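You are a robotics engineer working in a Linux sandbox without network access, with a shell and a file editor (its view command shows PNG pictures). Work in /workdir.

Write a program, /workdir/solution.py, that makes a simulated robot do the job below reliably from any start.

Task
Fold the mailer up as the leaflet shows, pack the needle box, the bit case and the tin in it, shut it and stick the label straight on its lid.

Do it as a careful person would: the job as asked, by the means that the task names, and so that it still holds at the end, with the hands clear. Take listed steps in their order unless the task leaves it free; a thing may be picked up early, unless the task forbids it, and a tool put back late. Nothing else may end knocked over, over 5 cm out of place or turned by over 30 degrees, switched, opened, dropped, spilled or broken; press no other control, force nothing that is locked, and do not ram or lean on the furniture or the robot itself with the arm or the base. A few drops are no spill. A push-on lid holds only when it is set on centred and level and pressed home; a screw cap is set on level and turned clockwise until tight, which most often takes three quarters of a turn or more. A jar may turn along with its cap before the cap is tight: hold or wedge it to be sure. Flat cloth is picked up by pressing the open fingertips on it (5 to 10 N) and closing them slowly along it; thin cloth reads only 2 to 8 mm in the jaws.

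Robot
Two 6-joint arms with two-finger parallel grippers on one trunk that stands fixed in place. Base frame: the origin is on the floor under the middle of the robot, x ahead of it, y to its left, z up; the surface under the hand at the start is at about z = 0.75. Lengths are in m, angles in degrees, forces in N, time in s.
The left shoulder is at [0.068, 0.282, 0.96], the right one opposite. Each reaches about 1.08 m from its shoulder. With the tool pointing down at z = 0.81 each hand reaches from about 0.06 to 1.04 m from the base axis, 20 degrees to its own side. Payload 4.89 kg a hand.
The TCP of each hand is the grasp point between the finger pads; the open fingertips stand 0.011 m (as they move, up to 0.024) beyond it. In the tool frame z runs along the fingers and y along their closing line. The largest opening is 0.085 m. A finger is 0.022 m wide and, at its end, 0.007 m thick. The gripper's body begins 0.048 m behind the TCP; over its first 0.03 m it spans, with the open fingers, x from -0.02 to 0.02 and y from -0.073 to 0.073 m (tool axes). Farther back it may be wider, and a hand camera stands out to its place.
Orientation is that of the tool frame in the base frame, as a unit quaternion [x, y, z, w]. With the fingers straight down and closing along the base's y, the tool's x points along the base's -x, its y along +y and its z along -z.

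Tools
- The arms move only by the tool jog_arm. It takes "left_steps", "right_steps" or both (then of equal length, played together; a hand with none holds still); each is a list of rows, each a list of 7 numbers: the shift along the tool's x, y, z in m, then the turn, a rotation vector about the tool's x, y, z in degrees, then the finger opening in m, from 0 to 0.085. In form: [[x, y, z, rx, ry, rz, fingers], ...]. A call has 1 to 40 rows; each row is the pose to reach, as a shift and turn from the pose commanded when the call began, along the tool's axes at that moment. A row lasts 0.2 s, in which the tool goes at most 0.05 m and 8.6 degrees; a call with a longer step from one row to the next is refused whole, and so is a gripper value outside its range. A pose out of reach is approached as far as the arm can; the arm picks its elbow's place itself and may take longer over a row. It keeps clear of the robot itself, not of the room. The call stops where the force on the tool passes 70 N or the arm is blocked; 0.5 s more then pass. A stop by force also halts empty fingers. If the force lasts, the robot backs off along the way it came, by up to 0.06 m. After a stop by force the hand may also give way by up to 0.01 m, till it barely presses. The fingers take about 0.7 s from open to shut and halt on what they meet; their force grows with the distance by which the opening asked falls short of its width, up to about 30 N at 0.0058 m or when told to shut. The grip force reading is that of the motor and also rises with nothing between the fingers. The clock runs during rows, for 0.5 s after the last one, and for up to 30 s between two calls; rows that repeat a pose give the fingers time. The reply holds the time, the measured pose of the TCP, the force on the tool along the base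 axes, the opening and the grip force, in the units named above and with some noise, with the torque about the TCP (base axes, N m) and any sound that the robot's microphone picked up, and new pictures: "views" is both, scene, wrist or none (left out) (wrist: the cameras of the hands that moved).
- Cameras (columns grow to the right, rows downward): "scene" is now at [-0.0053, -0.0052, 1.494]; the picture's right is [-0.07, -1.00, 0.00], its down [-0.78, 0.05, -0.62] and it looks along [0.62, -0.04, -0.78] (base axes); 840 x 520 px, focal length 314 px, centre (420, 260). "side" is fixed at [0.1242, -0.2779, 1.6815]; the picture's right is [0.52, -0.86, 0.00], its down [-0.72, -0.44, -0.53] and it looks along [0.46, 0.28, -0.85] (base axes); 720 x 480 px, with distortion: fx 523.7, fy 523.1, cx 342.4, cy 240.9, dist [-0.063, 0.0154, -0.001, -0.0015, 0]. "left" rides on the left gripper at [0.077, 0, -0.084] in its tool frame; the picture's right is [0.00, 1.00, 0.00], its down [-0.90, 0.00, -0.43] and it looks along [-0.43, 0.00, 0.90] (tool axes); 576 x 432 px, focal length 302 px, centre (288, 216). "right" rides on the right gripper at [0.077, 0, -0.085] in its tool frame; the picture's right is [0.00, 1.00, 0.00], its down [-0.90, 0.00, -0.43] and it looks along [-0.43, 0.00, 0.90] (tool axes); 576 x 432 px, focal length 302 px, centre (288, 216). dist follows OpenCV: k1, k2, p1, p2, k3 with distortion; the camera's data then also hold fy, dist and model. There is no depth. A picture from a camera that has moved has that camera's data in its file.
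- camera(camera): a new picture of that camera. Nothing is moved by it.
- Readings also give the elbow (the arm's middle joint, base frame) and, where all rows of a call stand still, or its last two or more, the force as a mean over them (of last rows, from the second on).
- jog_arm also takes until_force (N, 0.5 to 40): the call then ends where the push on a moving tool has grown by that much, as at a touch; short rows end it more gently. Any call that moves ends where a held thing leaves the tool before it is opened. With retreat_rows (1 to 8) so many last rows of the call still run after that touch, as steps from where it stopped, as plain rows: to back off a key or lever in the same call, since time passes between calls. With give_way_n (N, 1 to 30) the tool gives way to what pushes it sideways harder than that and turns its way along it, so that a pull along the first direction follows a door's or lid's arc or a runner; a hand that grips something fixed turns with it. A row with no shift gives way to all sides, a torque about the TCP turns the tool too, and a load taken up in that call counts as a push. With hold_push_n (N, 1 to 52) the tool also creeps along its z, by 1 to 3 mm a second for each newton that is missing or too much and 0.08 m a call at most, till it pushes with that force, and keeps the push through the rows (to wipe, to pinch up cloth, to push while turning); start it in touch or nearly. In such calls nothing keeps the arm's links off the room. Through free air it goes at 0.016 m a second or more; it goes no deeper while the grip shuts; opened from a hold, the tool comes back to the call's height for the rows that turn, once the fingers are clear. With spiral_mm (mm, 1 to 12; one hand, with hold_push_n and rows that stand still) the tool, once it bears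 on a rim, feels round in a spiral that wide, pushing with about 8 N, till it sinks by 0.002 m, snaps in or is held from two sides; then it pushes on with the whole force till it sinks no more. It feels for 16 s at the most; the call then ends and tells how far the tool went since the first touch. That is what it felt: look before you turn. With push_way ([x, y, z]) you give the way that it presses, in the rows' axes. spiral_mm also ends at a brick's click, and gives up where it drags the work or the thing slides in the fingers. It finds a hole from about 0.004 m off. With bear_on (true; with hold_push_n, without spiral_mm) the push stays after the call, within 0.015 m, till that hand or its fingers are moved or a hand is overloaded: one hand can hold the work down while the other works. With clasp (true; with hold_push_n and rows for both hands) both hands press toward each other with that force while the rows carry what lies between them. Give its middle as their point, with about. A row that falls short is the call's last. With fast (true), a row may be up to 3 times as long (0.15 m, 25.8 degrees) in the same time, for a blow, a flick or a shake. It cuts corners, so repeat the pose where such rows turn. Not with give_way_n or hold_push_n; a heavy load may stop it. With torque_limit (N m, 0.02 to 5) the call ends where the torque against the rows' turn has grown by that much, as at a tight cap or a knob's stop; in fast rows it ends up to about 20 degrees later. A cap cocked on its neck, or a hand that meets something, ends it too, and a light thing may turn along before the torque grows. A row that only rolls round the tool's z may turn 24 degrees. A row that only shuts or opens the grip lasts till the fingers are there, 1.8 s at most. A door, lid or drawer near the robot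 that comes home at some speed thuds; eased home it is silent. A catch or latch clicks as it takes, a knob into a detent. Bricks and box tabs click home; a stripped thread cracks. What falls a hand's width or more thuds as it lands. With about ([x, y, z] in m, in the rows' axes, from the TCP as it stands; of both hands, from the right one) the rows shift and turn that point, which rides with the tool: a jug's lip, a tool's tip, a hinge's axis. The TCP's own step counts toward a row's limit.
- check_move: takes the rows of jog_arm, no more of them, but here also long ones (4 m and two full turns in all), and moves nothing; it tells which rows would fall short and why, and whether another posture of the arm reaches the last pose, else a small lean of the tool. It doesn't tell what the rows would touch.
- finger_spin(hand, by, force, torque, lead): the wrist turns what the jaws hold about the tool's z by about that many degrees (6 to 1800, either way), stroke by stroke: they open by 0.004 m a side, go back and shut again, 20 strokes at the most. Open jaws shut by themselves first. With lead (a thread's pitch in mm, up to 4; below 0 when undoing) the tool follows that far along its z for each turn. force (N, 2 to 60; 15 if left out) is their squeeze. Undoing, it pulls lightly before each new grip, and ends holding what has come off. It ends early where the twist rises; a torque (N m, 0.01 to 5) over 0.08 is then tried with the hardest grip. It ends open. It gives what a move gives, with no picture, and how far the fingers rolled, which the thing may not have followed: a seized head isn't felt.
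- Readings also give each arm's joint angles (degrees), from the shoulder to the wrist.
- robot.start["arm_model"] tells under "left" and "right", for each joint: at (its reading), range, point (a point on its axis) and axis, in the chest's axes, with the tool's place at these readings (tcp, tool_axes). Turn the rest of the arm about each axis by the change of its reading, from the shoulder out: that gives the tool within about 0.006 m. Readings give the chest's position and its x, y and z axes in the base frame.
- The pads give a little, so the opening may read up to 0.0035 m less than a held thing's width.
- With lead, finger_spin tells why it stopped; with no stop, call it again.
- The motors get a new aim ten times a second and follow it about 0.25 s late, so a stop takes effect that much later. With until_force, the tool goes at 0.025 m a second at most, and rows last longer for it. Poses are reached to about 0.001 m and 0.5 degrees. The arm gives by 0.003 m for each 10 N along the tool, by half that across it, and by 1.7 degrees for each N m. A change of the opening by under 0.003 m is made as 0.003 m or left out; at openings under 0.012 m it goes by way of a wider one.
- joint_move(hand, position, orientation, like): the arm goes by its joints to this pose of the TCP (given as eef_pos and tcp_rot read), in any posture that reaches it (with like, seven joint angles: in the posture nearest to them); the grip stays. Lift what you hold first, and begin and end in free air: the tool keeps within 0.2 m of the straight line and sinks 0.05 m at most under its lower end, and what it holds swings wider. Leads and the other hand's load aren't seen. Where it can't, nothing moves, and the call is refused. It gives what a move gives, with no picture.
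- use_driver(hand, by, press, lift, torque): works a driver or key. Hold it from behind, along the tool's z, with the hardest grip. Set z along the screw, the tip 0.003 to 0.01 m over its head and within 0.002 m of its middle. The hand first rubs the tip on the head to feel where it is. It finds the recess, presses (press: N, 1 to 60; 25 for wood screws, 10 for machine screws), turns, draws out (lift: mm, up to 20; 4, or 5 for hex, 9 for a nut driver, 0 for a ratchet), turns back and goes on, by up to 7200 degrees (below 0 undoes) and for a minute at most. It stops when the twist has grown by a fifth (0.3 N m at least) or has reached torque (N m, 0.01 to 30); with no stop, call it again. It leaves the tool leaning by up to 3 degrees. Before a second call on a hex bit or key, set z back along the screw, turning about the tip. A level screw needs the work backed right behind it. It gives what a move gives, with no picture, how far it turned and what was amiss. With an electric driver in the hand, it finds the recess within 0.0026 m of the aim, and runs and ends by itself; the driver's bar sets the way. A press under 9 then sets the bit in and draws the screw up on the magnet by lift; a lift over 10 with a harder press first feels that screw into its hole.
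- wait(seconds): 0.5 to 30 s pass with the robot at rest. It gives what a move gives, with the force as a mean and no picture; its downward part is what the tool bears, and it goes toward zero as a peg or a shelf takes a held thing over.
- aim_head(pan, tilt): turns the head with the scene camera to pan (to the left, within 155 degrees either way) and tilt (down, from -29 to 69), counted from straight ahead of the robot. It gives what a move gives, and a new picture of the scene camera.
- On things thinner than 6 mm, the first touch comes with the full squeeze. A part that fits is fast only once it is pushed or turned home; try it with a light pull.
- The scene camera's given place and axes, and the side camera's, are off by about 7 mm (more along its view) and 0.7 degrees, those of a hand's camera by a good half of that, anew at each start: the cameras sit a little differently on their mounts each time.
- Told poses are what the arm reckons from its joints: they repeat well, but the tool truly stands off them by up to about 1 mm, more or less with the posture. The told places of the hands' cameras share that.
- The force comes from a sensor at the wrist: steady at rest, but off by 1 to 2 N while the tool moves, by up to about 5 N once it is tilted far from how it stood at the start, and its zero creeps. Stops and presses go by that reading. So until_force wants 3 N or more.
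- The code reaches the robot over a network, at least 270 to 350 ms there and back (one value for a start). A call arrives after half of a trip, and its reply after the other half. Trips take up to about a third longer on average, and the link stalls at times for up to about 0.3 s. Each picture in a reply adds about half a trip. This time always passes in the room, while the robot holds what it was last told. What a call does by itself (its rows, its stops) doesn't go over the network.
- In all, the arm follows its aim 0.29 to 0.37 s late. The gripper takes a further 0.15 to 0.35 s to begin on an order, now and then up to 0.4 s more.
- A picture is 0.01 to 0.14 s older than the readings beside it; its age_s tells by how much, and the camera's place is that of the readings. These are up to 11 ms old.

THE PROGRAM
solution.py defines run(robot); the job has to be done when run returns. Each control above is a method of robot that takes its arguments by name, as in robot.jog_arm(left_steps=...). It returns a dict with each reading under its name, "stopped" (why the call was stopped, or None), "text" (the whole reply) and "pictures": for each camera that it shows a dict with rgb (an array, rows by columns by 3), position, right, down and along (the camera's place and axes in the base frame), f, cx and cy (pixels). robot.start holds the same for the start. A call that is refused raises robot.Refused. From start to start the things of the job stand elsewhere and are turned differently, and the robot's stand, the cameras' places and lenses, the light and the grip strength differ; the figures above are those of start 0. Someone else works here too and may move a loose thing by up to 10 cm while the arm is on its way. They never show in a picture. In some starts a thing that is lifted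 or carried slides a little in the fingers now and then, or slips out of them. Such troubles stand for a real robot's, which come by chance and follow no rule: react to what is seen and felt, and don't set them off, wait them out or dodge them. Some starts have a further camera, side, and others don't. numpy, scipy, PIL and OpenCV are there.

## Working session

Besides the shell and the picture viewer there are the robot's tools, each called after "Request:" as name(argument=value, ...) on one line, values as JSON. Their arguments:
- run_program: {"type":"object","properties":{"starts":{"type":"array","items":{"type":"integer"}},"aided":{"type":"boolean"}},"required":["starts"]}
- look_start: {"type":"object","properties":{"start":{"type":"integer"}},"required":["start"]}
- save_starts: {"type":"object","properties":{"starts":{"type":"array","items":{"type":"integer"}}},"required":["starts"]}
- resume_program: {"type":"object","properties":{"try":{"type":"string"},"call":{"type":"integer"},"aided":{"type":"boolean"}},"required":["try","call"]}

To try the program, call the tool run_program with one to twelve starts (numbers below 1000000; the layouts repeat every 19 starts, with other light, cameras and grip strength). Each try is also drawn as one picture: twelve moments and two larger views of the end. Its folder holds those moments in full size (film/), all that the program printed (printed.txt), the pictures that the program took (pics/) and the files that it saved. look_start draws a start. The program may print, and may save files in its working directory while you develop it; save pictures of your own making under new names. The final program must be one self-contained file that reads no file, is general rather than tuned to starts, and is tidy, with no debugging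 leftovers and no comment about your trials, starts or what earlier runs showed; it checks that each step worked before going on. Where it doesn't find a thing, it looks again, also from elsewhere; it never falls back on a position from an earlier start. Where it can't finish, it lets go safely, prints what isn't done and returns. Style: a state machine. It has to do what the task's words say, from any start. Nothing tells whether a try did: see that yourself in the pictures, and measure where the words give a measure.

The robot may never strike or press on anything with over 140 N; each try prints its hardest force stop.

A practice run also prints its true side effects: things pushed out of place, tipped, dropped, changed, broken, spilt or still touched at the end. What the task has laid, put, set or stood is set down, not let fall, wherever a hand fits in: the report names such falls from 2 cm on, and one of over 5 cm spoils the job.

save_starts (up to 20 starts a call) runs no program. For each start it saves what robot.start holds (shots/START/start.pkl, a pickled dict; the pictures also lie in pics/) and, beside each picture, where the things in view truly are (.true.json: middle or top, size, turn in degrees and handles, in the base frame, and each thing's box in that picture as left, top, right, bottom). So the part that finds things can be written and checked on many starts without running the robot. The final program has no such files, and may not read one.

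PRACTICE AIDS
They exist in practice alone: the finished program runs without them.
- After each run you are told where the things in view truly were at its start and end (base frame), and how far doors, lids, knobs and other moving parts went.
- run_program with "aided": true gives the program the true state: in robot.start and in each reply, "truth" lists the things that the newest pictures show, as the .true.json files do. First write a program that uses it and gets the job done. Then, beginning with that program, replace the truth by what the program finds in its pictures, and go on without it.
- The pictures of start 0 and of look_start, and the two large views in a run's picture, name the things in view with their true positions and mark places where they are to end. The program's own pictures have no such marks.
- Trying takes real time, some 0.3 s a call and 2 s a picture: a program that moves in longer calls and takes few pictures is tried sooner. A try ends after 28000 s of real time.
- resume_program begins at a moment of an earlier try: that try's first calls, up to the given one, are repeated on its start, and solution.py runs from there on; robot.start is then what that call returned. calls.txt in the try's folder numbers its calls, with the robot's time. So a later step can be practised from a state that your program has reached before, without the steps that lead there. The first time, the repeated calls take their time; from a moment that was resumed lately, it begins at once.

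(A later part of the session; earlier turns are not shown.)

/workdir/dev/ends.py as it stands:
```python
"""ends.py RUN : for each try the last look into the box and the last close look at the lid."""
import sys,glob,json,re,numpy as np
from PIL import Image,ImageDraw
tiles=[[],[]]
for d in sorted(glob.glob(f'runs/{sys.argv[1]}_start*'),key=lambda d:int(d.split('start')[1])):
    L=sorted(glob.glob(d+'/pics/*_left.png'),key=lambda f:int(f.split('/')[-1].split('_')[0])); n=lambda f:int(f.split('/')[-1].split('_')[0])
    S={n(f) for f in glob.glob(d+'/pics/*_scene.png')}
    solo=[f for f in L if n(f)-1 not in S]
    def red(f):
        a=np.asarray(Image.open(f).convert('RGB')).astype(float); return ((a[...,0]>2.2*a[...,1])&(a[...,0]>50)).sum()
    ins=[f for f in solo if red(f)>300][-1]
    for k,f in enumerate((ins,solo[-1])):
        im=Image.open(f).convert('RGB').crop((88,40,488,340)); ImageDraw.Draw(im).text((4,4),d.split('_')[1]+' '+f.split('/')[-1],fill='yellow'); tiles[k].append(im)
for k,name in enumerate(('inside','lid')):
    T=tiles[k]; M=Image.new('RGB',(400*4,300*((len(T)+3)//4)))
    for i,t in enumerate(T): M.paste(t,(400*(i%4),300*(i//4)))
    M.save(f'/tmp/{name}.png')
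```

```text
truly, at the end (base frame, m): mailer middle [0.47, 0.127, 0.751], turned -91.0 degrees; needle box middle [0.473, 0.181, 0.762], turned 0.0 degrees; mailer inside top [0.474, 0.127, 0.753], turned -91.0 degrees; bit case middle [0.472, 0.071, 0.761], turned -179.0 degrees; tin middle [0.469, 0.123, 0.761], turned 10.0 degrees; label middle [0.469, 0.107, 0.819], turned -92.0 degrees; mailer left wall top middle [0.472, 0.222, 0.82], turned to 87.7 degrees (shut 90.0, open 0.0); mailer right wall top middle [0.468, 0.032, 0.82], turned to 86.6 degrees (shut 90.0, open 0.0); mailer left front ear middle [0.441, 0.223, 0.784], turned to 89.5 degrees (shut 90.0, open 0.0); mailer right front ear middle [0.437, 0.032, 0.784], turned to 89.6 degrees (shut 90.0, open 0.0); mailer left outer wall middle [0.472, 0.225, 0.786], turned to 89.6 degrees (shut 90.0, open 0.0); mailer right outer wall middle [0.468, 0.028, 0.786], turned to 89.6 degrees (shut 90.0, open 0.0); mailer left lid wing middle [0.473, 0.212, 0.792], turned to 93.8 degrees (shut 90.0, open 0.0); mailer left inner wall middle [0.471, 0.218, 0.786], turned to 91.7 degrees (shut 90.0, open 0.0); mailer right lid wing middle [0.47, 0.042, 0.792], turned to 94.1 degrees (shut 90.0, open 0.0); mailer right inner wall middle [0.468, 0.035, 0.786], turned to 92.8 degrees (shut 90.0, open 0.0)
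truly, parts that move: mailer right back ear turns from 90 (shut) to 0 (open) degrees: -0 at the start, -13 to 158.7 on the way, 89.5 at the end; mailer right lid wing turns from 90 (shut) to 0 (open) degrees: 0 at the start, 0 to 161.6 on the way, 94.1 at the end; mailer right outer wall turns from 90 (shut) to 0 (open) degrees: 0 at the start, -0.1 to 90.4 on the way, 89.6 at the end; mailer right wall top turns from 90 (shut) to 0 (open) degrees: -0 at the start, -3.1 to 88.4 on the way, 86.6 at the end; mailer right inner wall turns from 90 (shut) to 0 (open) degrees: -0 at the start, -0.1 to 127.8 on the way, 92.8 at the end; mailer back wall turns from 90 (shut) to 0 (open) degrees: 0 at the start, -0.1 to 147.9 on the way, 91 at the end; mailer lid turns from 90 (shut) to 0 (open) degrees: 0 at the start, -2.5 to 91.5 on the way, 91.5 at the end; mailer tuck flap turns from 90 (shut) to 0 (open) degrees: 0 at the start, 0 to 112.9 on the way, 88.1 at the end
Could not roll and lock the right wall: the panel is not between the jaws
The mailer is folded, packed, shut and labelled.

start 59: the program ran to its end; ended at 1029 s after 509 calls; force stops 0; side effects: none; picture: runs/039_start59/film.png
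truly, at the start (base frame, m): mailer middle [0.743, 0.028, 0.752], turned -99.0 degrees; needle box middle [0.906, 0.268, 0.759], turned 163.0 degrees; mailer inside top [0.747, 0.028, 0.753], turned -99.0 degrees; bit case middle [0.766, 0.399, 0.758], turned 46.0 degrees; tin middle [0.659, 0.423, 0.758], turned 56.0 degrees; label middle [0.767, -0.277, 0.826], turned -59.0 degrees; mailer right front ear middle [0.639, -0.076, 0.752], turned to 0.0 degrees (shut 90.0, open 0.0); mailer right wall top middle [0.717, -0.14, 0.752], turned to -0.0 degrees (shut 90.0, open 0.0); mailer right inner wall middle [0.711, -0.176, 0.752], turned to -0.0 degrees (shut 90.0, open 0.0); mailer right outer wall middle [0.723, -0.103, 0.752], turned to 0.0 degrees (shut 90.0, open 0.0); mailer front wall middle [0.656, 0.041, 0.752], turned to -0.0 degrees (shut 90.0, open 0.0); label feeder middle [0.82, -0.246, 0.787], turned -59.0 degrees; mailer right back ear middle [0.81, -0.102, 0.752], turned to -0.0 degrees (shut 90.0, open 0.0); mailer left front ear middle [0.675, 0.159, 0.752], turned to 0.0 degrees (shut 90.0, open 0.0); mailer left inner wall middle [0.774, 0.232, 0.752], turned to -0.0 degrees (shut 90.0, open 0.0); mailer left wall top middle [0.768, 0.196, 0.752], turned to -0.0 degrees (shut 90.0, open 0.0)
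truly, at the end (base frame, m): mailer middle [0.673, 0.109, 0.751], turned -89.0 degrees; needle box middle [0.674, 0.16, 0.762], turned -178.0 degrees; mailer inside top [0.677, 0.109, 0.753], turned -89.0 degrees; bit case middle [0.675, 0.049, 0.761], turned 0.0 degrees; tin middle [0.674, 0.103, 0.761], turned 57.0 degrees; label middle [0.676, 0.091, 0.819], turned -90.0 degrees; mailer left wall top middle [0.672, 0.204, 0.82], turned to 86.4 degrees (shut 90.0, open 0.0); mailer right wall top middle [0.675, 0.013, 0.82], turned to 82.1 degrees (shut 90.0, open 0.0); mailer left front ear middle [0.641, 0.203, 0.784], turned to 89.5 degrees (shut 90.0, open 0.0); mailer left outer wall middle [0.672, 0.207, 0.786], turned to 89.6 degrees (shut 90.0, open 0.0); mailer right front ear middle [0.644, 0.013, 0.784], turned to 89.5 degrees (shut 90.0, open 0.0); mailer right outer wall middle [0.675, 0.01, 0.786], turned to 89.6 degrees (shut 90.0, open 0.0); mailer left lid wing middle [0.674, 0.194, 0.792], turned to 93.9 degrees (shut 90.0, open 0.0); mailer left inner wall middle [0.672, 0.2, 0.786], turned to 93.0 degrees (shut 90.0, open 0.0); mailer right lid wing middle [0.676, 0.023, 0.792], turned to 92.3 degrees (shut 90.0, open 0.0); mailer right inner wall middle [0.675, 0.017, 0.787], turned to 97.2 degrees (shut 90.0, open 0.0)
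truly, parts that move: mailer right front ear turns from 90 (shut) to 0 (open) degrees: 0 at the start, -33.9 to 157.6 on the way, 89.5 at the end; mailer right wall top turns from 90 (shut) to 0 (open) degrees: -0 at the start, -3.1 to 83.7 on the way, 82.1 at the end; mailer right inner wall turns from 90 (shut) to 0 (open) degrees: -0 at the start, -0 to 127 on the way, 97.2 at the end; mailer right outer wall turns from 90 (shut) to 0 (open) degrees: 0 at the start, -0.1 to 90.5 on the way, 89.6 at the end; mailer front wall turns from 90 (shut) to 0 (open) degrees: -0 at the start, -0 to 148.9 on the way, 89.4 at the end; mailer right back ear turns from 90 (shut) to 0 (open) degrees: -0 at the start, -13.8 to 156.6 on the way, 89.5 at the end; mailer left front ear turns from 90 (shut) to 0 (open) degrees: 0 at the start, -29.7 to 163 on the way, 89.5 at the end; mailer left inner wall turns from 90 (shut) to 0 (open) degrees: -0 at the start, -0 to 124.9 on the way, 93 at the end
The mailer is folded, packed, shut and labelled.

start 60: the program ran to its end; ended at 972 s after 484 calls; force stops 0; side effects: none; picture: runs/039_start60/film.png
truly, at the start (base frame, m): mailer middle [0.621, 0.134, 0.752], turned -99.0 degrees; needle box middle [0.652, 0.552, 0.759], turned 135.0 degrees; mailer inside top [0.625, 0.133, 0.753], turned -99.0 degrees; bit case middle [0.777, 0.343, 0.758], turned 103.0 degrees; tin middle [0.84, 0.45, 0.758], turned 55.0 degrees; label middle [0.716, -0.269, 0.826], turned -68.0 degrees; mailer right wall top middle [0.594, -0.034, 0.752], turned to -0.0 degrees (shut 90.0, open 0.0); mailer right inner wall middle [0.588, -0.07, 0.752], turned to -0.0 degrees (shut 90.0, open 0.0); mailer right outer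 wall middle [0.6, 0.003, 0.752], turned to 0.0 degrees (shut 90.0, open 0.0); mailer right front ear middle [0.516, 0.031, 0.752], turned to 0.0 degrees (shut 90.0, open 0.0); mailer right back ear middle [0.687, 0.003, 0.752], turned to -0.0 degrees (shut 90.0, open 0.0); mailer front wall middle [0.534, 0.148, 0.752], turned to -0.0 degrees (shut 90.0, open 0.0); mailer back wall middle [0.708, 0.12, 0.752], turned to 0.0 degrees (shut 90.0, open 0.0); mailer right lid wing middle [0.775, -0.005, 0.751], turned to 0.0 degrees (shut 90.0, open 0.0); mailer left inner wall middle [0.654, 0.338, 0.752], turned to -0.0 degrees (shut 90.0, open 0.0); mailer left wall top middle [0.648, 0.302, 0.752], turned to -0.0 degrees (shut 90.0, open 0.0)
truly, at the end (base frame, m): mailer middle [0.621, 0.13, 0.751], turned -96.0 degrees; needle box middle [0.627, 0.182, 0.762], turned 175.0 degrees; mailer inside top [0.625, 0.129, 0.753], turned -96.0 degrees; bit case middle [0.618, 0.072, 0.761], turned 177.0 degrees; tin middle [0.62, 0.125, 0.761], turned 51.0 degrees; label middle [0.619, 0.111, 0.819], turned -96.0 degrees; mailer left wall top middle [0.631, 0.224, 0.82], turned to 87.1 degrees (shut 90.0, open 0.0); mailer right wall top middle [0.612, 0.035, 0.82], turned to 81.3 degrees (shut 90.0, open 0.0); mailer left front ear middle [0.6, 0.227, 0.784], turned to 89.5 degrees (shut 90.0, open 0.0); mailer right front ear middle [0.581, 0.038, 0.784], turned to 89.6 degrees (shut 90.0, open 0.0); mailer left outer wall middle [0.631, 0.228, 0.786], turned to 89.6 degrees (shut 90.0, open 0.0); mailer right outer wall middle [0.611, 0.032, 0.786], turned to 89.7 degrees (shut 90.0, open 0.0); mailer right lid wing middle [0.614, 0.044, 0.792], turned to 91.7 degrees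 (shut 90.0, open 0.0); mailer right inner wall middle [0.612, 0.039, 0.787], turned to 98.1 degrees (shut 90.0, open 0.0); mailer left lid wing middle [0.632, 0.214, 0.792], turned to 93.5 degrees (shut 90.0, open 0.0); mailer left inner wall middle [0.63, 0.221, 0.786], turned to 92.3 degrees (shut 90.0, open 0.0)
truly, parts that move: mailer right wall top turns from 90 (shut) to 0 (open) degrees: -0 at the start, -3.1 to 82.8 on the way, 81.3 at the end; mailer right inner wall turns from 90 (shut) to 0 (open) degrees: -0 at the start, -0 to 128.1 on the way, 98.1 at the end; mailer right outer wall turns from 90 (shut) to 0 (open) degrees: 0 at the start, -0.1 to 90.4 on the way, 89.7 at the end; mailer right front ear turns from 90 (shut) to 0 (open) degrees: 0 at the start, -33.7 to 163.2 on the way, 89.6 at the end; mailer right back ear turns from 90 (shut) to 0 (open) degrees: -0 at the start, -13.2 to 158.2 on the way, 89.5 at the end; mailer front wall turns from 90 (shut) to 0 (open) degrees: -0 at the start, -0 to 149 on the way, 89.4 at the end; mailer back wall turns from 90 (shut) to 0 (open) degrees: 0 at the start, -0.2 to 148.2 on the way, 91 at the end; mailer right lid wing turns from 90 (shut) to 0 (open) degrees: 0 at the start, 0 to 159.2 on the way, 91.7 at the end
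The mailer is folded, packed, shut and labelled.

start 61: the program ran to its end; ended at 1183 s after 586 calls; force stops 1, the hardest at 70 N; side effects: none; picture: runs/039_start61/film.png
truly, at the start (base frame, m): mailer middle [0.556, -0.055, 0.752], turned -92.0 degrees; needle box middle [0.53, 0.261, 0.759], turned 130.0 degrees; mailer inside top [0.56, -0.055, 0.753], turned -92.0 degrees; bit case middle [0.663, 0.202, 0.758], turned 38.0 degrees; tin middle [0.766, 0.273, 0.758], turned 42.0 degrees; label middle [0.564, -0.394, 0.826], turned -69.0 degrees; mailer right outer wall middle [0.551, -0.187, 0.752], turned to 0.0 degrees (shut 90.0, open 0.0); mailer right wall top middle [0.549, -0.225, 0.752], turned to -0.0 degrees (shut 90.0, open 0.0); mailer right front ear middle [0.465, -0.17, 0.752], turned to 0.0 degrees (shut 90.0, open 0.0); mailer right back ear middle [0.638, -0.177, 0.752], turned to -0.0 degrees (shut 90.0, open 0.0); mailer right inner wall middle [0.548, -0.261, 0.752], turned to -0.0 degrees (shut 90.0, open 0.0); mailer front wall middle [0.468, -0.052, 0.752], turned to -0.0 degrees (shut 90.0, open 0.0); mailer back wall middle [0.644, -0.058, 0.752], turned to 0.0 degrees (shut 90.0, open 0.0); mailer left inner wall middle [0.564, 0.151, 0.752], turned to -0.0 degrees (shut 90.0, open 0.0); mailer right lid wing middle [0.725, -0.174, 0.751], turned to 0.0 degrees (shut 90.0, open 0.0); mailer left wall top middle [0.562, 0.115, 0.752], turned to -0.0 degrees (shut 90.0, open 0.0)
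truly, at the end (base frame, m): mailer middle [0.519, 0.112, 0.751], turned -93.0 degrees; needle box middle [0.523, 0.166, 0.762], turned 178.0 degrees; mailer inside top [0.523, 0.112, 0.753], turned -93.0 degrees; bit case middle [0.519, 0.053, 0.761], turned -1.0 degrees; tin middle [0.519, 0.108, 0.761], turned 37.0 degrees; label middle [0.517, 0.093, 0.819], turned -93.0 degrees; mailer right wall top middle [0.514, 0.017, 0.82], turned to 85.0 degrees (shut 90.0, open 0.0); mailer left wall top middle [0.525, 0.207, 0.82], turned to 88.4 degrees (shut 90.0, open 0.0); mailer right front ear middle [0.483, 0.019, 0.784], turned to 89.6 degrees (shut 90.0, open 0.0); mailer left front ear middle [0.494, 0.209, 0.784], turned to 89.5 degrees (shut 90.0, open 0.0); mailer right outer wall middle [0.514, 0.014, 0.786], turned to 89.6 degrees (shut 90.0, open 0.0); mailer left outer wall middle [0.525, 0.211, 0.786], turned to 89.6 degrees (shut 90.0, open 0.0); mailer right lid wing middle [0.516, 0.027, 0.792], turned to 92.9 degrees (shut 90.0, open 0.0); mailer left lid wing middle [0.526, 0.198, 0.792], turned to 92.1 degrees (shut 90.0, open 0.0); mailer right inner wall middle [0.514, 0.021, 0.787], turned to 94.4 degrees (shut 90.0, open 0.0); mailer left inner wall middle [0.524, 0.204, 0.786], turned to 91.0 degrees (shut 90.0, open 0.0)
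truly, parts that move: mailer right outer wall turns from 90 (shut) to 0 (open) degrees: 0 at the start, -0.1 to 90.4 on the way, 89.6 at the end; mailer right wall top turns from 90 (shut) to 0 (open) degrees: -0 at the start, -3.2 to 86.7 on the way, 85 at the end; mailer right front ear turns from 90 (shut) to 0 (open) degrees: 0 at the start, -34.8 to 161.1 on the way, 89.6 at the end; mailer right back ear turns from 90 (shut) to 0 (open) degrees: -0 at the start, -13.2 to 157.4 on the way, 89.5 at the end; mailer right inner wall turns from 90 (shut) to 0 (open) degrees: -0 at the start, -0 to 125.8 on the way, 94.4 at the end; mailer front wall turns from 90 (shut) to 0 (open) degrees: -0 at the start, -0 to 148.4 on the way, 89.3 at the end; mailer back wall turns from 90 (shut) to 0 (open) degrees: 0 at the start, -0.2 to 148.1 on the way, 91 at the end; mailer left inner wall turns from 90 (shut) to 0 (open) degrees: -0 at the start, -0 to 128.4 on the way, 91 at the end
Could not raise the back wall: stopped in row 30 (left hand): the force on the tool passed its limit at 70 N (the readings are from after the stop); the commanded pose is now the measured one
Could not pack the needle box: stopped in row 5 (left hand): the held thing left the tool; the commanded pose is now the measured one
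Could not pack the needle box: stopped in row 13 (left hand): the held thing left the tool; the commanded pose is now the measured one
The mailer is folded, packed, shut and labelled.
```

```bash
cd /workdir
python3 dev/ends.py 039; ls runs/039_start51/pics | grep png | tail -32 | tr '\n' ' '; echo; tail -75 runs/039_start51/calls.txt | tr '\n' ';'; ls runs/039_start51/film
```

```text
509_right.png 511_left.png 513_scene.png 514_left.png 515_right.png 517_left.png 520_right.png 522_scene.png 524_scene.png 525_left.png 526_right.png 529_left.png 532_right.png 534_scene.png 536_scene.png 537_left.png 538_right.png 541_left.png 544_right.png 546_scene.png 548_scene.png 549_left.png 550_right.png 553_left.png 556_right.png 558_scene.png 560_scene.png 561_left.png 562_right.png 565_left.png 568_right.png 570_scene.png 
457 930.5 s jog_arm;458 932.6 s jog_arm;459 933.7 s jog_arm;460 935.1 s jog_arm;461 937.2 s jog_arm;462 938.9 s jog_arm;463 943.1 s jog_arm;464 944.4 s jog_arm;465 945.5 s jog_arm;466 948.9 s jog_arm;467 949.2 s camera;468 949.7 s camera;469 950.2 s camera;470 952.5 s jog_arm;471 952.9 s camera;472 955.4 s jog_arm;473 955.7 s camera;474 956.2 s camera;475 956.8 s camera;476 959.1 s jog_arm;477 959.4 s camera;478 961.9 s jog_arm;479 964.5 s jog_arm;480 964.8 s camera;481 967.3 s jog_arm;482 967.6 s camera;483 971.4 s jog_arm;484 971.7 s camera;485 972.2 s camera;486 972.7 s camera;487 975.0 s jog_arm;488 976.2 s jog_arm;489 976.5 s camera;490 979.1 s jog_arm;491 981.7 s jog_arm;492 982.0 s camera;493 984.5 s jog_arm;494 984.8 s camera;495 988.7 s jog_arm;496 989.0 s camera;497 989.5 s camera;498 990.0 s camera;499 992.3 s jog_arm;500 993.5 s jog_arm;501 993.8 s camera;502 996.3 s jog_arm;503 998.8 s jog_arm;504 999.1 s camera;505 1001.6 s jog_arm;506 1001.9 s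 camera;507 1005.7 s jog_arm;508 1006.0 s camera;509 1006.5 s camera;510 1007.0 s camera;511 1009.3 s jog_arm;512 1010.4 s jog_arm;513 1010.8 s camera;514 1013.3 s jog_arm;515 1015.9 s jog_arm;516 1016.1 s camera;517 1018.9 s jog_arm;518 1019.3 s camera;519 1023.0 s jog_arm;520 1023.4 s camera;521 1023.9 s camera;522 1024.4 s camera;523 1026.7 s jog_arm;524 1027.8 s jog_arm;525 1028.1 s camera;526 1030.7 s jog_arm;527 1033.2 s jog_arm;528 1033.5 s camera;529 1036.0 s jog_arm;530 1036.3 s camera;531 1040.1 s jog_arm;00_0s.png
01_73s.png
02_168s.png
03_385s.png
04_518s.png
05_682s.png
06_782s.png
07_830s.png
08_893s.png
09_972s.png
10_1006s.png
11_1040s.png
```

View /workdir/runs/039_start51/film.png

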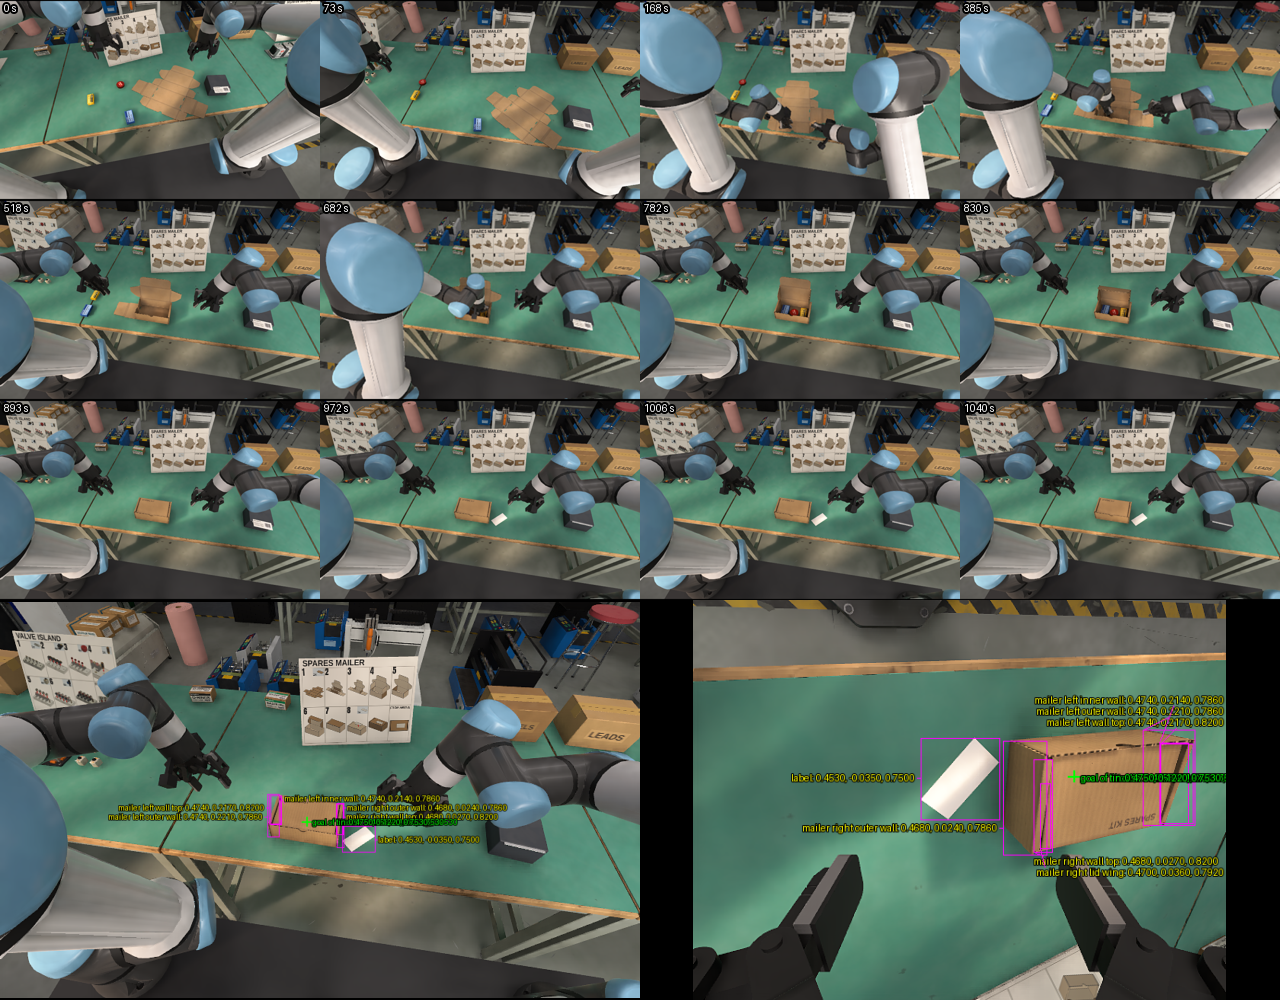

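```bash
cd /workdir && md5sum solution.py backup/solution_038.py && ls /tmp/inside.png /tmp/lid.png && wc -l solution.py
```

```text
865c99aac861edd6612d9a7c9b565697  solution.py
865c99aac861edd6612d9a7c9b565697  backup/solution_038.py
/tmp/inside.png
/tmp/lid.png
1310 solution.py
```

View /tmp/inside.png

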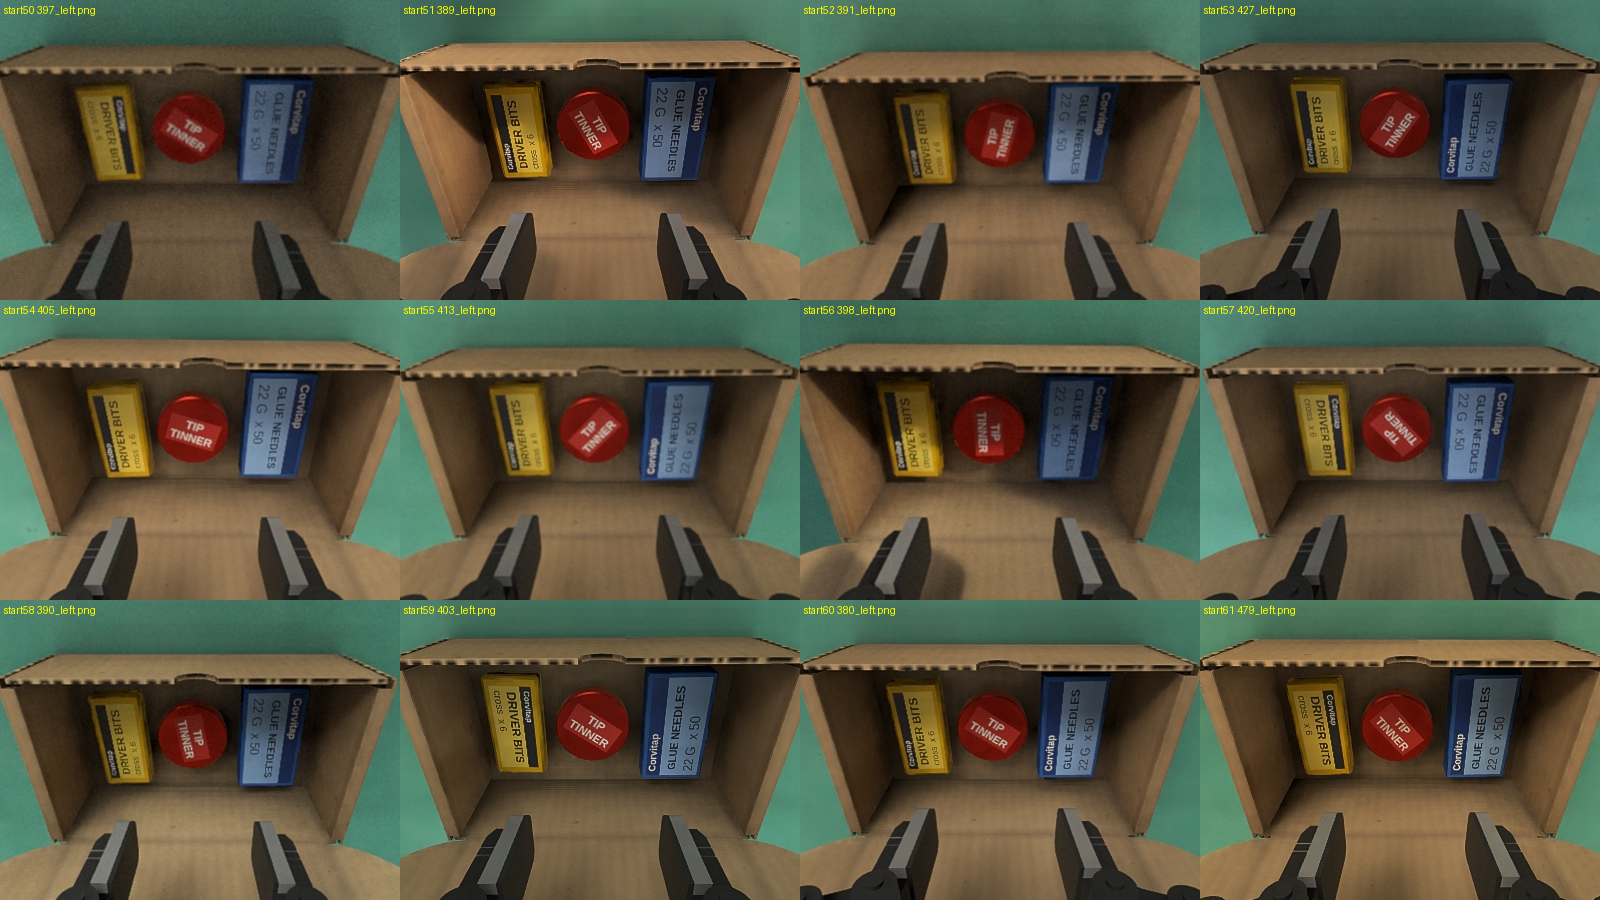

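View /tmp/lid.png

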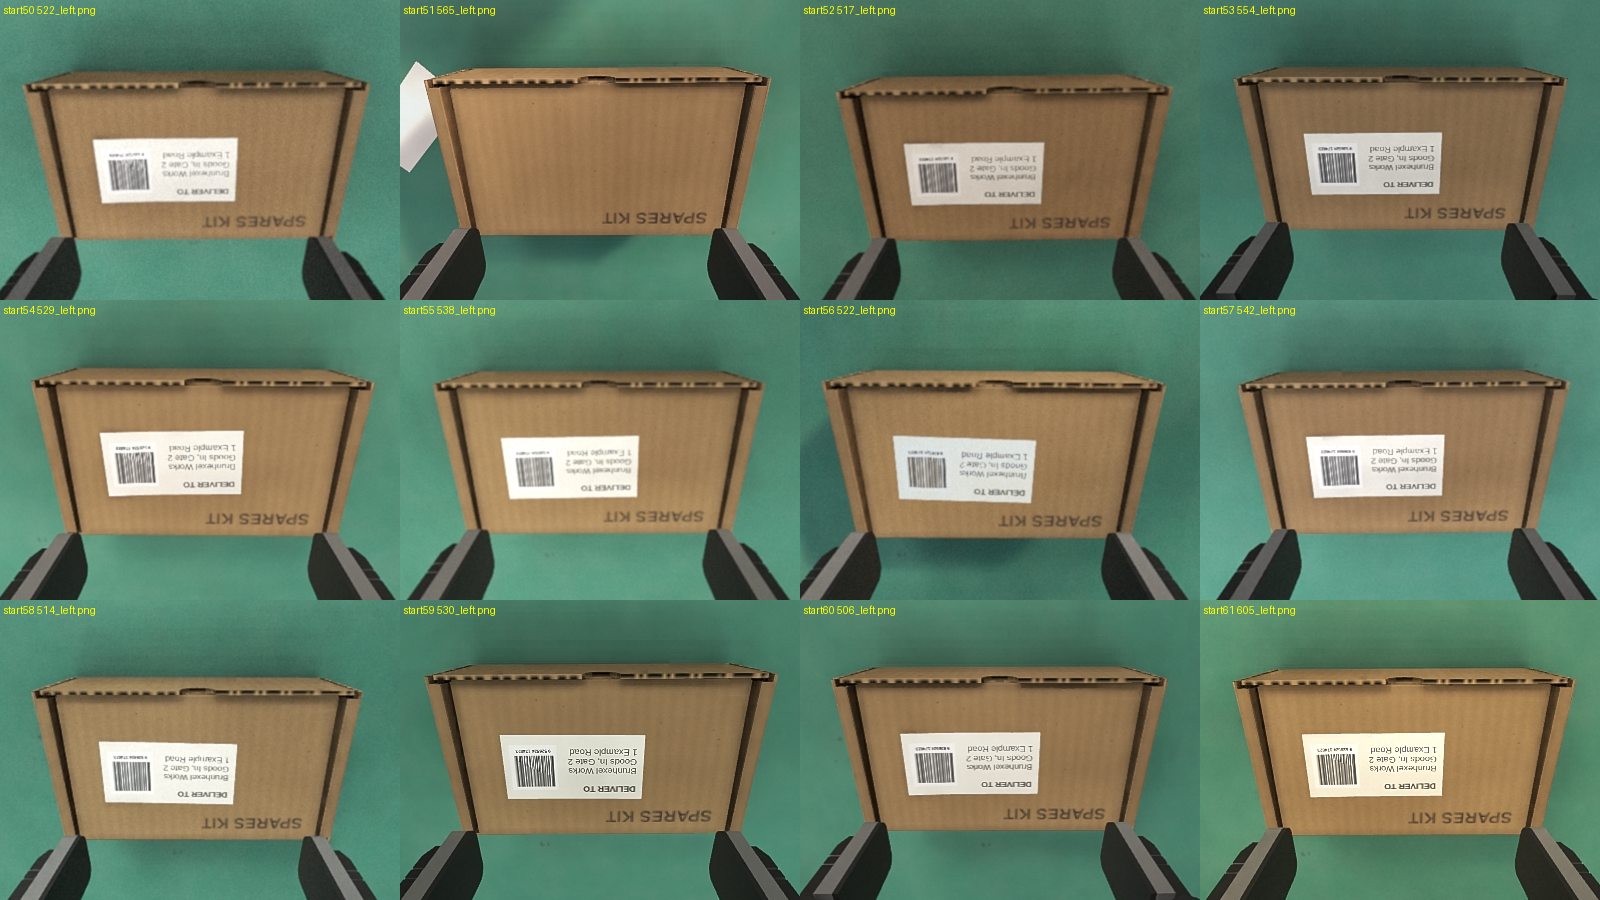

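```bash
cd /workdir && cat dev/src/e_label.py && cat dev/src/z_dev.py && cat dev/build.sh dev/final.sh
```

```text
class Labeller(Packer):
    """The work with the label: the right hand carries it, the left one presses it on."""

    def __init__(self, robot):
        super().__init__(robot)
        self.feeder, self.slant = None, 0.0

    def label_pose(self, label, gap=0.0, rise=0.0, back=0.0, aside=0.0, shift=0.0):
        """Jaws on the overhanging corner at the right end of a label; that end is bent up between them."""
        end = Panel(vec(27 + shift, 0, rise), X, Y, Z).folded(45)
        pose = self.pinch_pose(Panel(end.at(0, 0, aside), end.u, end.e, end.n), 5, -14, self.slant, -1, gap, label)
        return pose._replace(p=pose.p - back * pose.R[:, 2])

    @staticmethod
    def find_label(view, centre, span, z):
        """The label's frame, with its x toward the robot's right, or None."""
        place = find(view, LABEL, centre, span, z)
        return place and Place(*place.origin[:2], wrap(place.yaw + 90, 180) - 90, z)

    def label_on_lid(self):
        self.arms.arrive(-1, self.box.pose(vec(0, -5, 160), Z, -Y, OPEN))
        label = self.find_label(self.view("left"), self.box.origin, 70, TABLE + SHUT)
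        self.note("label on lid", place=label)
        return label

    def label_on_feeder(self):
        """Look at the label closely; if it is not there, look for the feeder again with the head."""
        self.arms.arrive(1, self.feeder.pose(vec(0, 0, 110), Z, -Y, OPEN))
        label = self.find_label(self.view("right"), self.feeder.origin, 60, TABLE + FEEDER)
        self.note("saw label", place=label)
        if label is None:
            self.stand_back()
            self.feeder = self.find_label(self.view("scene"), vec(650, -350), 300, TABLE + FEEDER) or self.feeder
            raise Trouble("the label is not on the feeder")
        return label

    def take_label(self, label):
        arms, pose = self.arms, partial(self.label_pose, label)
        self.slant = float(np.clip(-25 - 0.8 * (label.yaw + 90), -35, 0))
        arms.arrive(1, pose(32, 50, 50), pose(32, 0, 40, -10))
        arms.go(1, pose(32, 0, 2, -10), until_force=6)
        arms.go(1, *[pose(14, 0, 2, -6)] * 3, pose(14, 2, 1, -3), pose(14, 4, 1, -2))
        arms.grip(1, 0)
        self.note("label pinched", 1)
        arms.go(1, pose(0, 14), speed=3)
        arms.go(1, pose(0, 72), speed=6)
        self.note("label lifted", 1)

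    def lay_label(self):
        """Land the label's hanging end in its place, lower the rest about it, pin it down and let go."""
        arms, spot = self.arms, Place(*self.box.world(vec(20, 0, 0))[:2], self.box.yaw, TABLE + SHUT)

        def pose(rise):
            return self.label_pose(spot, 0, rise, shift=np.sqrt(77 ** 2 - min(rise, 59) ** 2) - 77)

        arms.go(-1, self.box.pose(vec(-170, -40, 160), vec(-0.25, 0, 1), -X, 18))
        arms.arrive(1, pose(74), speed=20, spin=4)
        self.note("label over lid", 1)
        arms.go(1, *map(pose, steps(74, 8, 3)))
        self.note("label laid", 1)
        self.dab(spot, (-32, -12))
        arms.go(1, *[self.label_pose(spot, 14, 8, 0, 7)] * 4)
        arms.go(1, arms.shifted(1, 30 * spot.R[:, 0]), speed=2)
        self.note("drawn off", 1)
        arms.go(1, arms.backed(1, 60))

    def dab(self, label, spots):
        """Press the label on at these points along it; the hand stays on the last one."""
        for x in spots:
            self.arms.unbear(-1)
            self.arms.arrive(-1, *[label.pose(vec(x, 0, z), vec(-0.25, 0, 1), -X, 18) for z in (30, 7)])
            self.arms.bear(-1, 8)
            self.note(f"pressed {x}", -1)

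# ---- dev harness: logs the truth beside what the program sees; the program itself never uses it
import builtins, json, time, traceback
def print(*a):
    with open('log.txt','a') as f: builtins.print(*a,file=f)
LOCAL={'mailer':(0,0),'mailer back wall':(0,54),'mailer front wall':(0,-54),'mailer left outer wall':(-98.3,0),'mailer right outer wall':(98.3,0)}
def short(n): return ''.join(w[0] for w in n.split()[1:]).upper()
class Tap:
    def __init__(s,r,n=0): s.r=r; s.n=n; s.T={}; s.start=r.start; s.Refused=r.Refused; s.snd=[]
    def __getattr__(s,name):
        f=getattr(s.r,name)
        def g(**k):
            s.n+=1; r=f(**k)
            if name=='camera': s.T.update({t['name']:t for t in r.get('truth',[])})
            if r.get('heard'): s.snd.append(str(r['heard']))
            if r.get('stopped') and not k.get('until_force'): s.snd.append('STOP:'+r['stopped'][:70])
            return r
        return g
def P3(p): return p and [*p.origin.round(2).tolist()[:2],round(float(p.yaw),2),float(p.origin[2])]
def I(a): return str(np.round(a).astype(int).tolist()).replace(' ','')
class DevJob(Job):
    prev={}; last=''
    def true_box(s):
        T=s.robot.T; m=T.get('mailer')
        if not m: return None
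        AB=[(LOCAL[n],np.array(T[n].get('pivot',T[n]['centre'])[:2])*1000) for n in LOCAL if n in T]
        A,B=np.array(AB).transpose(1,0,2); a=A-A.mean(0); b=B-B.mean(0)
        th=np.degrees(np.arctan2((a[:,0]*b[:,1]-a[:,1]*b[:,0]).sum(),(a*b).sum())) if len(A)>3 else m['yaw']
        return Place(*(B.mean(0)-turn(Z,th)[:2,:2]@A.mean(0)),th)
    def view(s,name):
        if name=='scene': s.robot.T={}
        return Job.view(s,name)
    def turned(s):
        o=[]
        for n,t in s.robot.T.items():
            if 'now' in t and abs(t['now']-s.prev.get(n,0))>1.9: o.append(f"{short(n)}={t['now']:.0f}"); s.prev[n]=t['now']
        o+=s.robot.snd; s.robot.snd=[]
        return o
    def note(s,text,side=None,place=None):
        a=s.arms; r=s.robot; head=f"[{a.reply['clock']:.0f}|{r.n}] {text}"
        if text.startswith('STATE'):
            with open('states.txt','a') as f: f.write(json.dumps(dict(n=r.n,state=text[6:],attempt=s.attempt,box=P3(s.box),feeder=P3(s.feeder),angles=[[k,float(v)] for k,v in s.angles.items()],mounts={k:v.round(3).tolist() for k,v in s.mounts.items()},places={i.name:P3(p) for i,p in s.places.items()}))+'\n')
            return print(head)
        if side:
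            if AIDED and not (text.startswith(('peck','pressed')) and not r.snd): s.view('scene')
            t=s.true_box(); o=[]
            if t and s.box and t.offset(s.box)>2: o.append('M'+I([*s.box.local(t.origin)[:2],wrap(t.yaw-s.box.yaw)]))
            if 'label' in text or 'drawn' in text:
                l=r.T.get('label')
                if l: o.append(f"lab{I(s.box.local(np.array(l['centre'])*1000))} y{l['yaw']-s.box.yaw:.0f} t{l['tilt']}")
            if s.box: print(head,HAND[side][0]+I(s.box.local(a.tip(side)))+(f'z{s.box.local(a.tip(side))[2]:.1f}' if 'sli' in text or 'down' in text else ''),'F'+I(a.force(side)@s.box.R),f'g{a.opening(side):.0f}',*o,*s.turned())
            return
        o=[]
        if text.startswith(('sight','calibrated')):
            t=s.true_box(); o=['err',*t.local(place.origin)[:2].round(1),round(wrap(place.yaw-t.yaw),1)] if t else ['at',*P3(place)[:3]]
        elif text.startswith(('saw','inside','label on')):
            t=r.T.get('label' if 'label' in text else text.split(' ',1)[1])
            if place is None: o=['NONE']
            elif not text.startswith('saw'): o=['at',I([*s.box.local(place.origin)[:2],wrap(place.yaw-s.box.yaw,90)])]
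            if t and place: o+=['err',I([*(place.origin[:2]-np.array(t['centre'][:2])*1000),wrap(place.yaw-t['yaw'],180)*('tin' not in text)])]
            elif t: o+=['true',I(s.box.local(np.array(t['centre'])*1000)),t['tilt']]
        print(head,*o,*s.turned())
RESUME=None
def run(robot):
    global AIDED
    AIDED='truth' in robot.start; job=DevJob(Tap(robot,RESUME['n'] if RESUME else 0)); state='survey'
    if RESUME:
        R=RESUME; state=R['state']; job.attempt=R['attempt']; job.box=Place(*R['box']); job.feeder=Place(*R['feeder'])
        job.angles={tuple(k) if type(k)==list else k:v for k,v in R['angles']}; job.mounts.update({k:np.array(v) for k,v in R['mounts'].items()})
        job.places={i:Place(*R['places'][i.name]) for i in(NEEDLES,BITS,TIN) if i.name in R['places']}
    try: left=work(job,state)
    except Exception: left='CRASH'; print(traceback.format_exc())
    print('END',left); builtins.print('left undone:',left)
#!/bin/bash
# dev/build.sh [extra.py] : parts + dev harness (+ extra)
cd /workdir; cat dev/src/[a-y]_*.py dev/src/z_dev.py "$@" > solution.py; python3 -c "import ast;ast.parse(open('solution.py').read())"; python3 -m pyflakes solution.py 2>/dev/null; date
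#!/bin/bash
# dev/final.sh : clean build, no harness, no notes
cd /workdir; python3 - <<'P'
import glob,re,ast
s=''.join(open(f).read() for f in sorted(glob.glob('dev/src/[a-y]_*.py')))
s=s.replace('''\n    def note(self, text, side=None, place=None):\n        pass\n''','')
s=''.join(l for l in s.splitlines(True) if not re.match(r'\s*(self|job)\.note\(.*\)\s*$',l))
assert 'note(' not in s; ast.parse(s); open('solution.py','w').write(s)
print(len(s.splitlines()),'lines, longest',max(map(len,s.splitlines())))
P
python3 dev/lint.py; md5sum solution.py; date
```

```bash
cd /workdir && ls -d */ ; ls tries 2>/dev/null | tail -15; d=$(ls -d */039_start51* 2>/dev/null); echo $d; cat $d/printed.txt | tail -40; sed -n 425,480p $d/calls.txt | cut -c1-260
```

```text
backup/
dev/
pics/
runs/
shots/
start0/
runs/039_start51
Could not lay the label on the lid: the label is not on the lid
Could not lay the label on the lid: the label is not on the feeder
Could not lay the label on the lid: the label is not on the feeder
Could not lay the label on the lid: the label is not on the feeder
Could not lay the label on the lid: the label is not on the feeder
Could not lay the label on the lid: the label is not on the feeder
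Not done: lay the label on the lid
Not done: press the label on
425 851.5 s jog_arm
426 853.1 s jog_arm
427 854.8 s jog_arm
428 859.0 s jog_arm
429 860.4 s jog_arm
430 863.5 s jog_arm
431 868.0 s jog_arm
432 871.4 s jog_arm
433 882.2 s wait
434 885.1 s jog_arm
435 886.3 s jog_arm
436 887.5 s jog_arm
437 891.2 s jog_arm
438 891.5 s camera
439 892.0 s camera
440 892.5 s camera
441 893.3 s camera
442 893.8 s camera
443 894.3 s camera
444 895.8 s jog_arm
445 898.4 s jog_arm
446 898.7 s camera
447 901.4 s jog_arm
448 903.9 s jog_arm
449 905.8 s jog_arm
450 907.4 s jog_arm
451 909.1 s jog_arm
452 912.0 s jog_arm
453 915.1 s jog_arm
454 922.0 s jog_arm
455 927.4 s jog_arm
456 929.4 s jog_arm
457 930.5 s jog_arm
458 932.6 s jog_arm
459 933.7 s jog_arm
460 935.1 s jog_arm
461 937.2 s jog_arm
462 938.9 s jog_arm
463 943.1 s jog_arm
464 944.4 s jog_arm
465 945.5 s jog_arm
466 948.9 s jog_arm
467 949.2 s camera
468 949.7 s camera
469 950.2 s camera
470 952.5 s jog_arm
471 952.9 s camera
472 955.4 s jog_arm
473 955.7 s camera
474 956.2 s camera
475 956.8 s camera
476 959.1 s jog_arm
477 959.4 s camera
478 961.9 s jog_arm
479 964.5 s jog_arm
480 964.8 s camera
```

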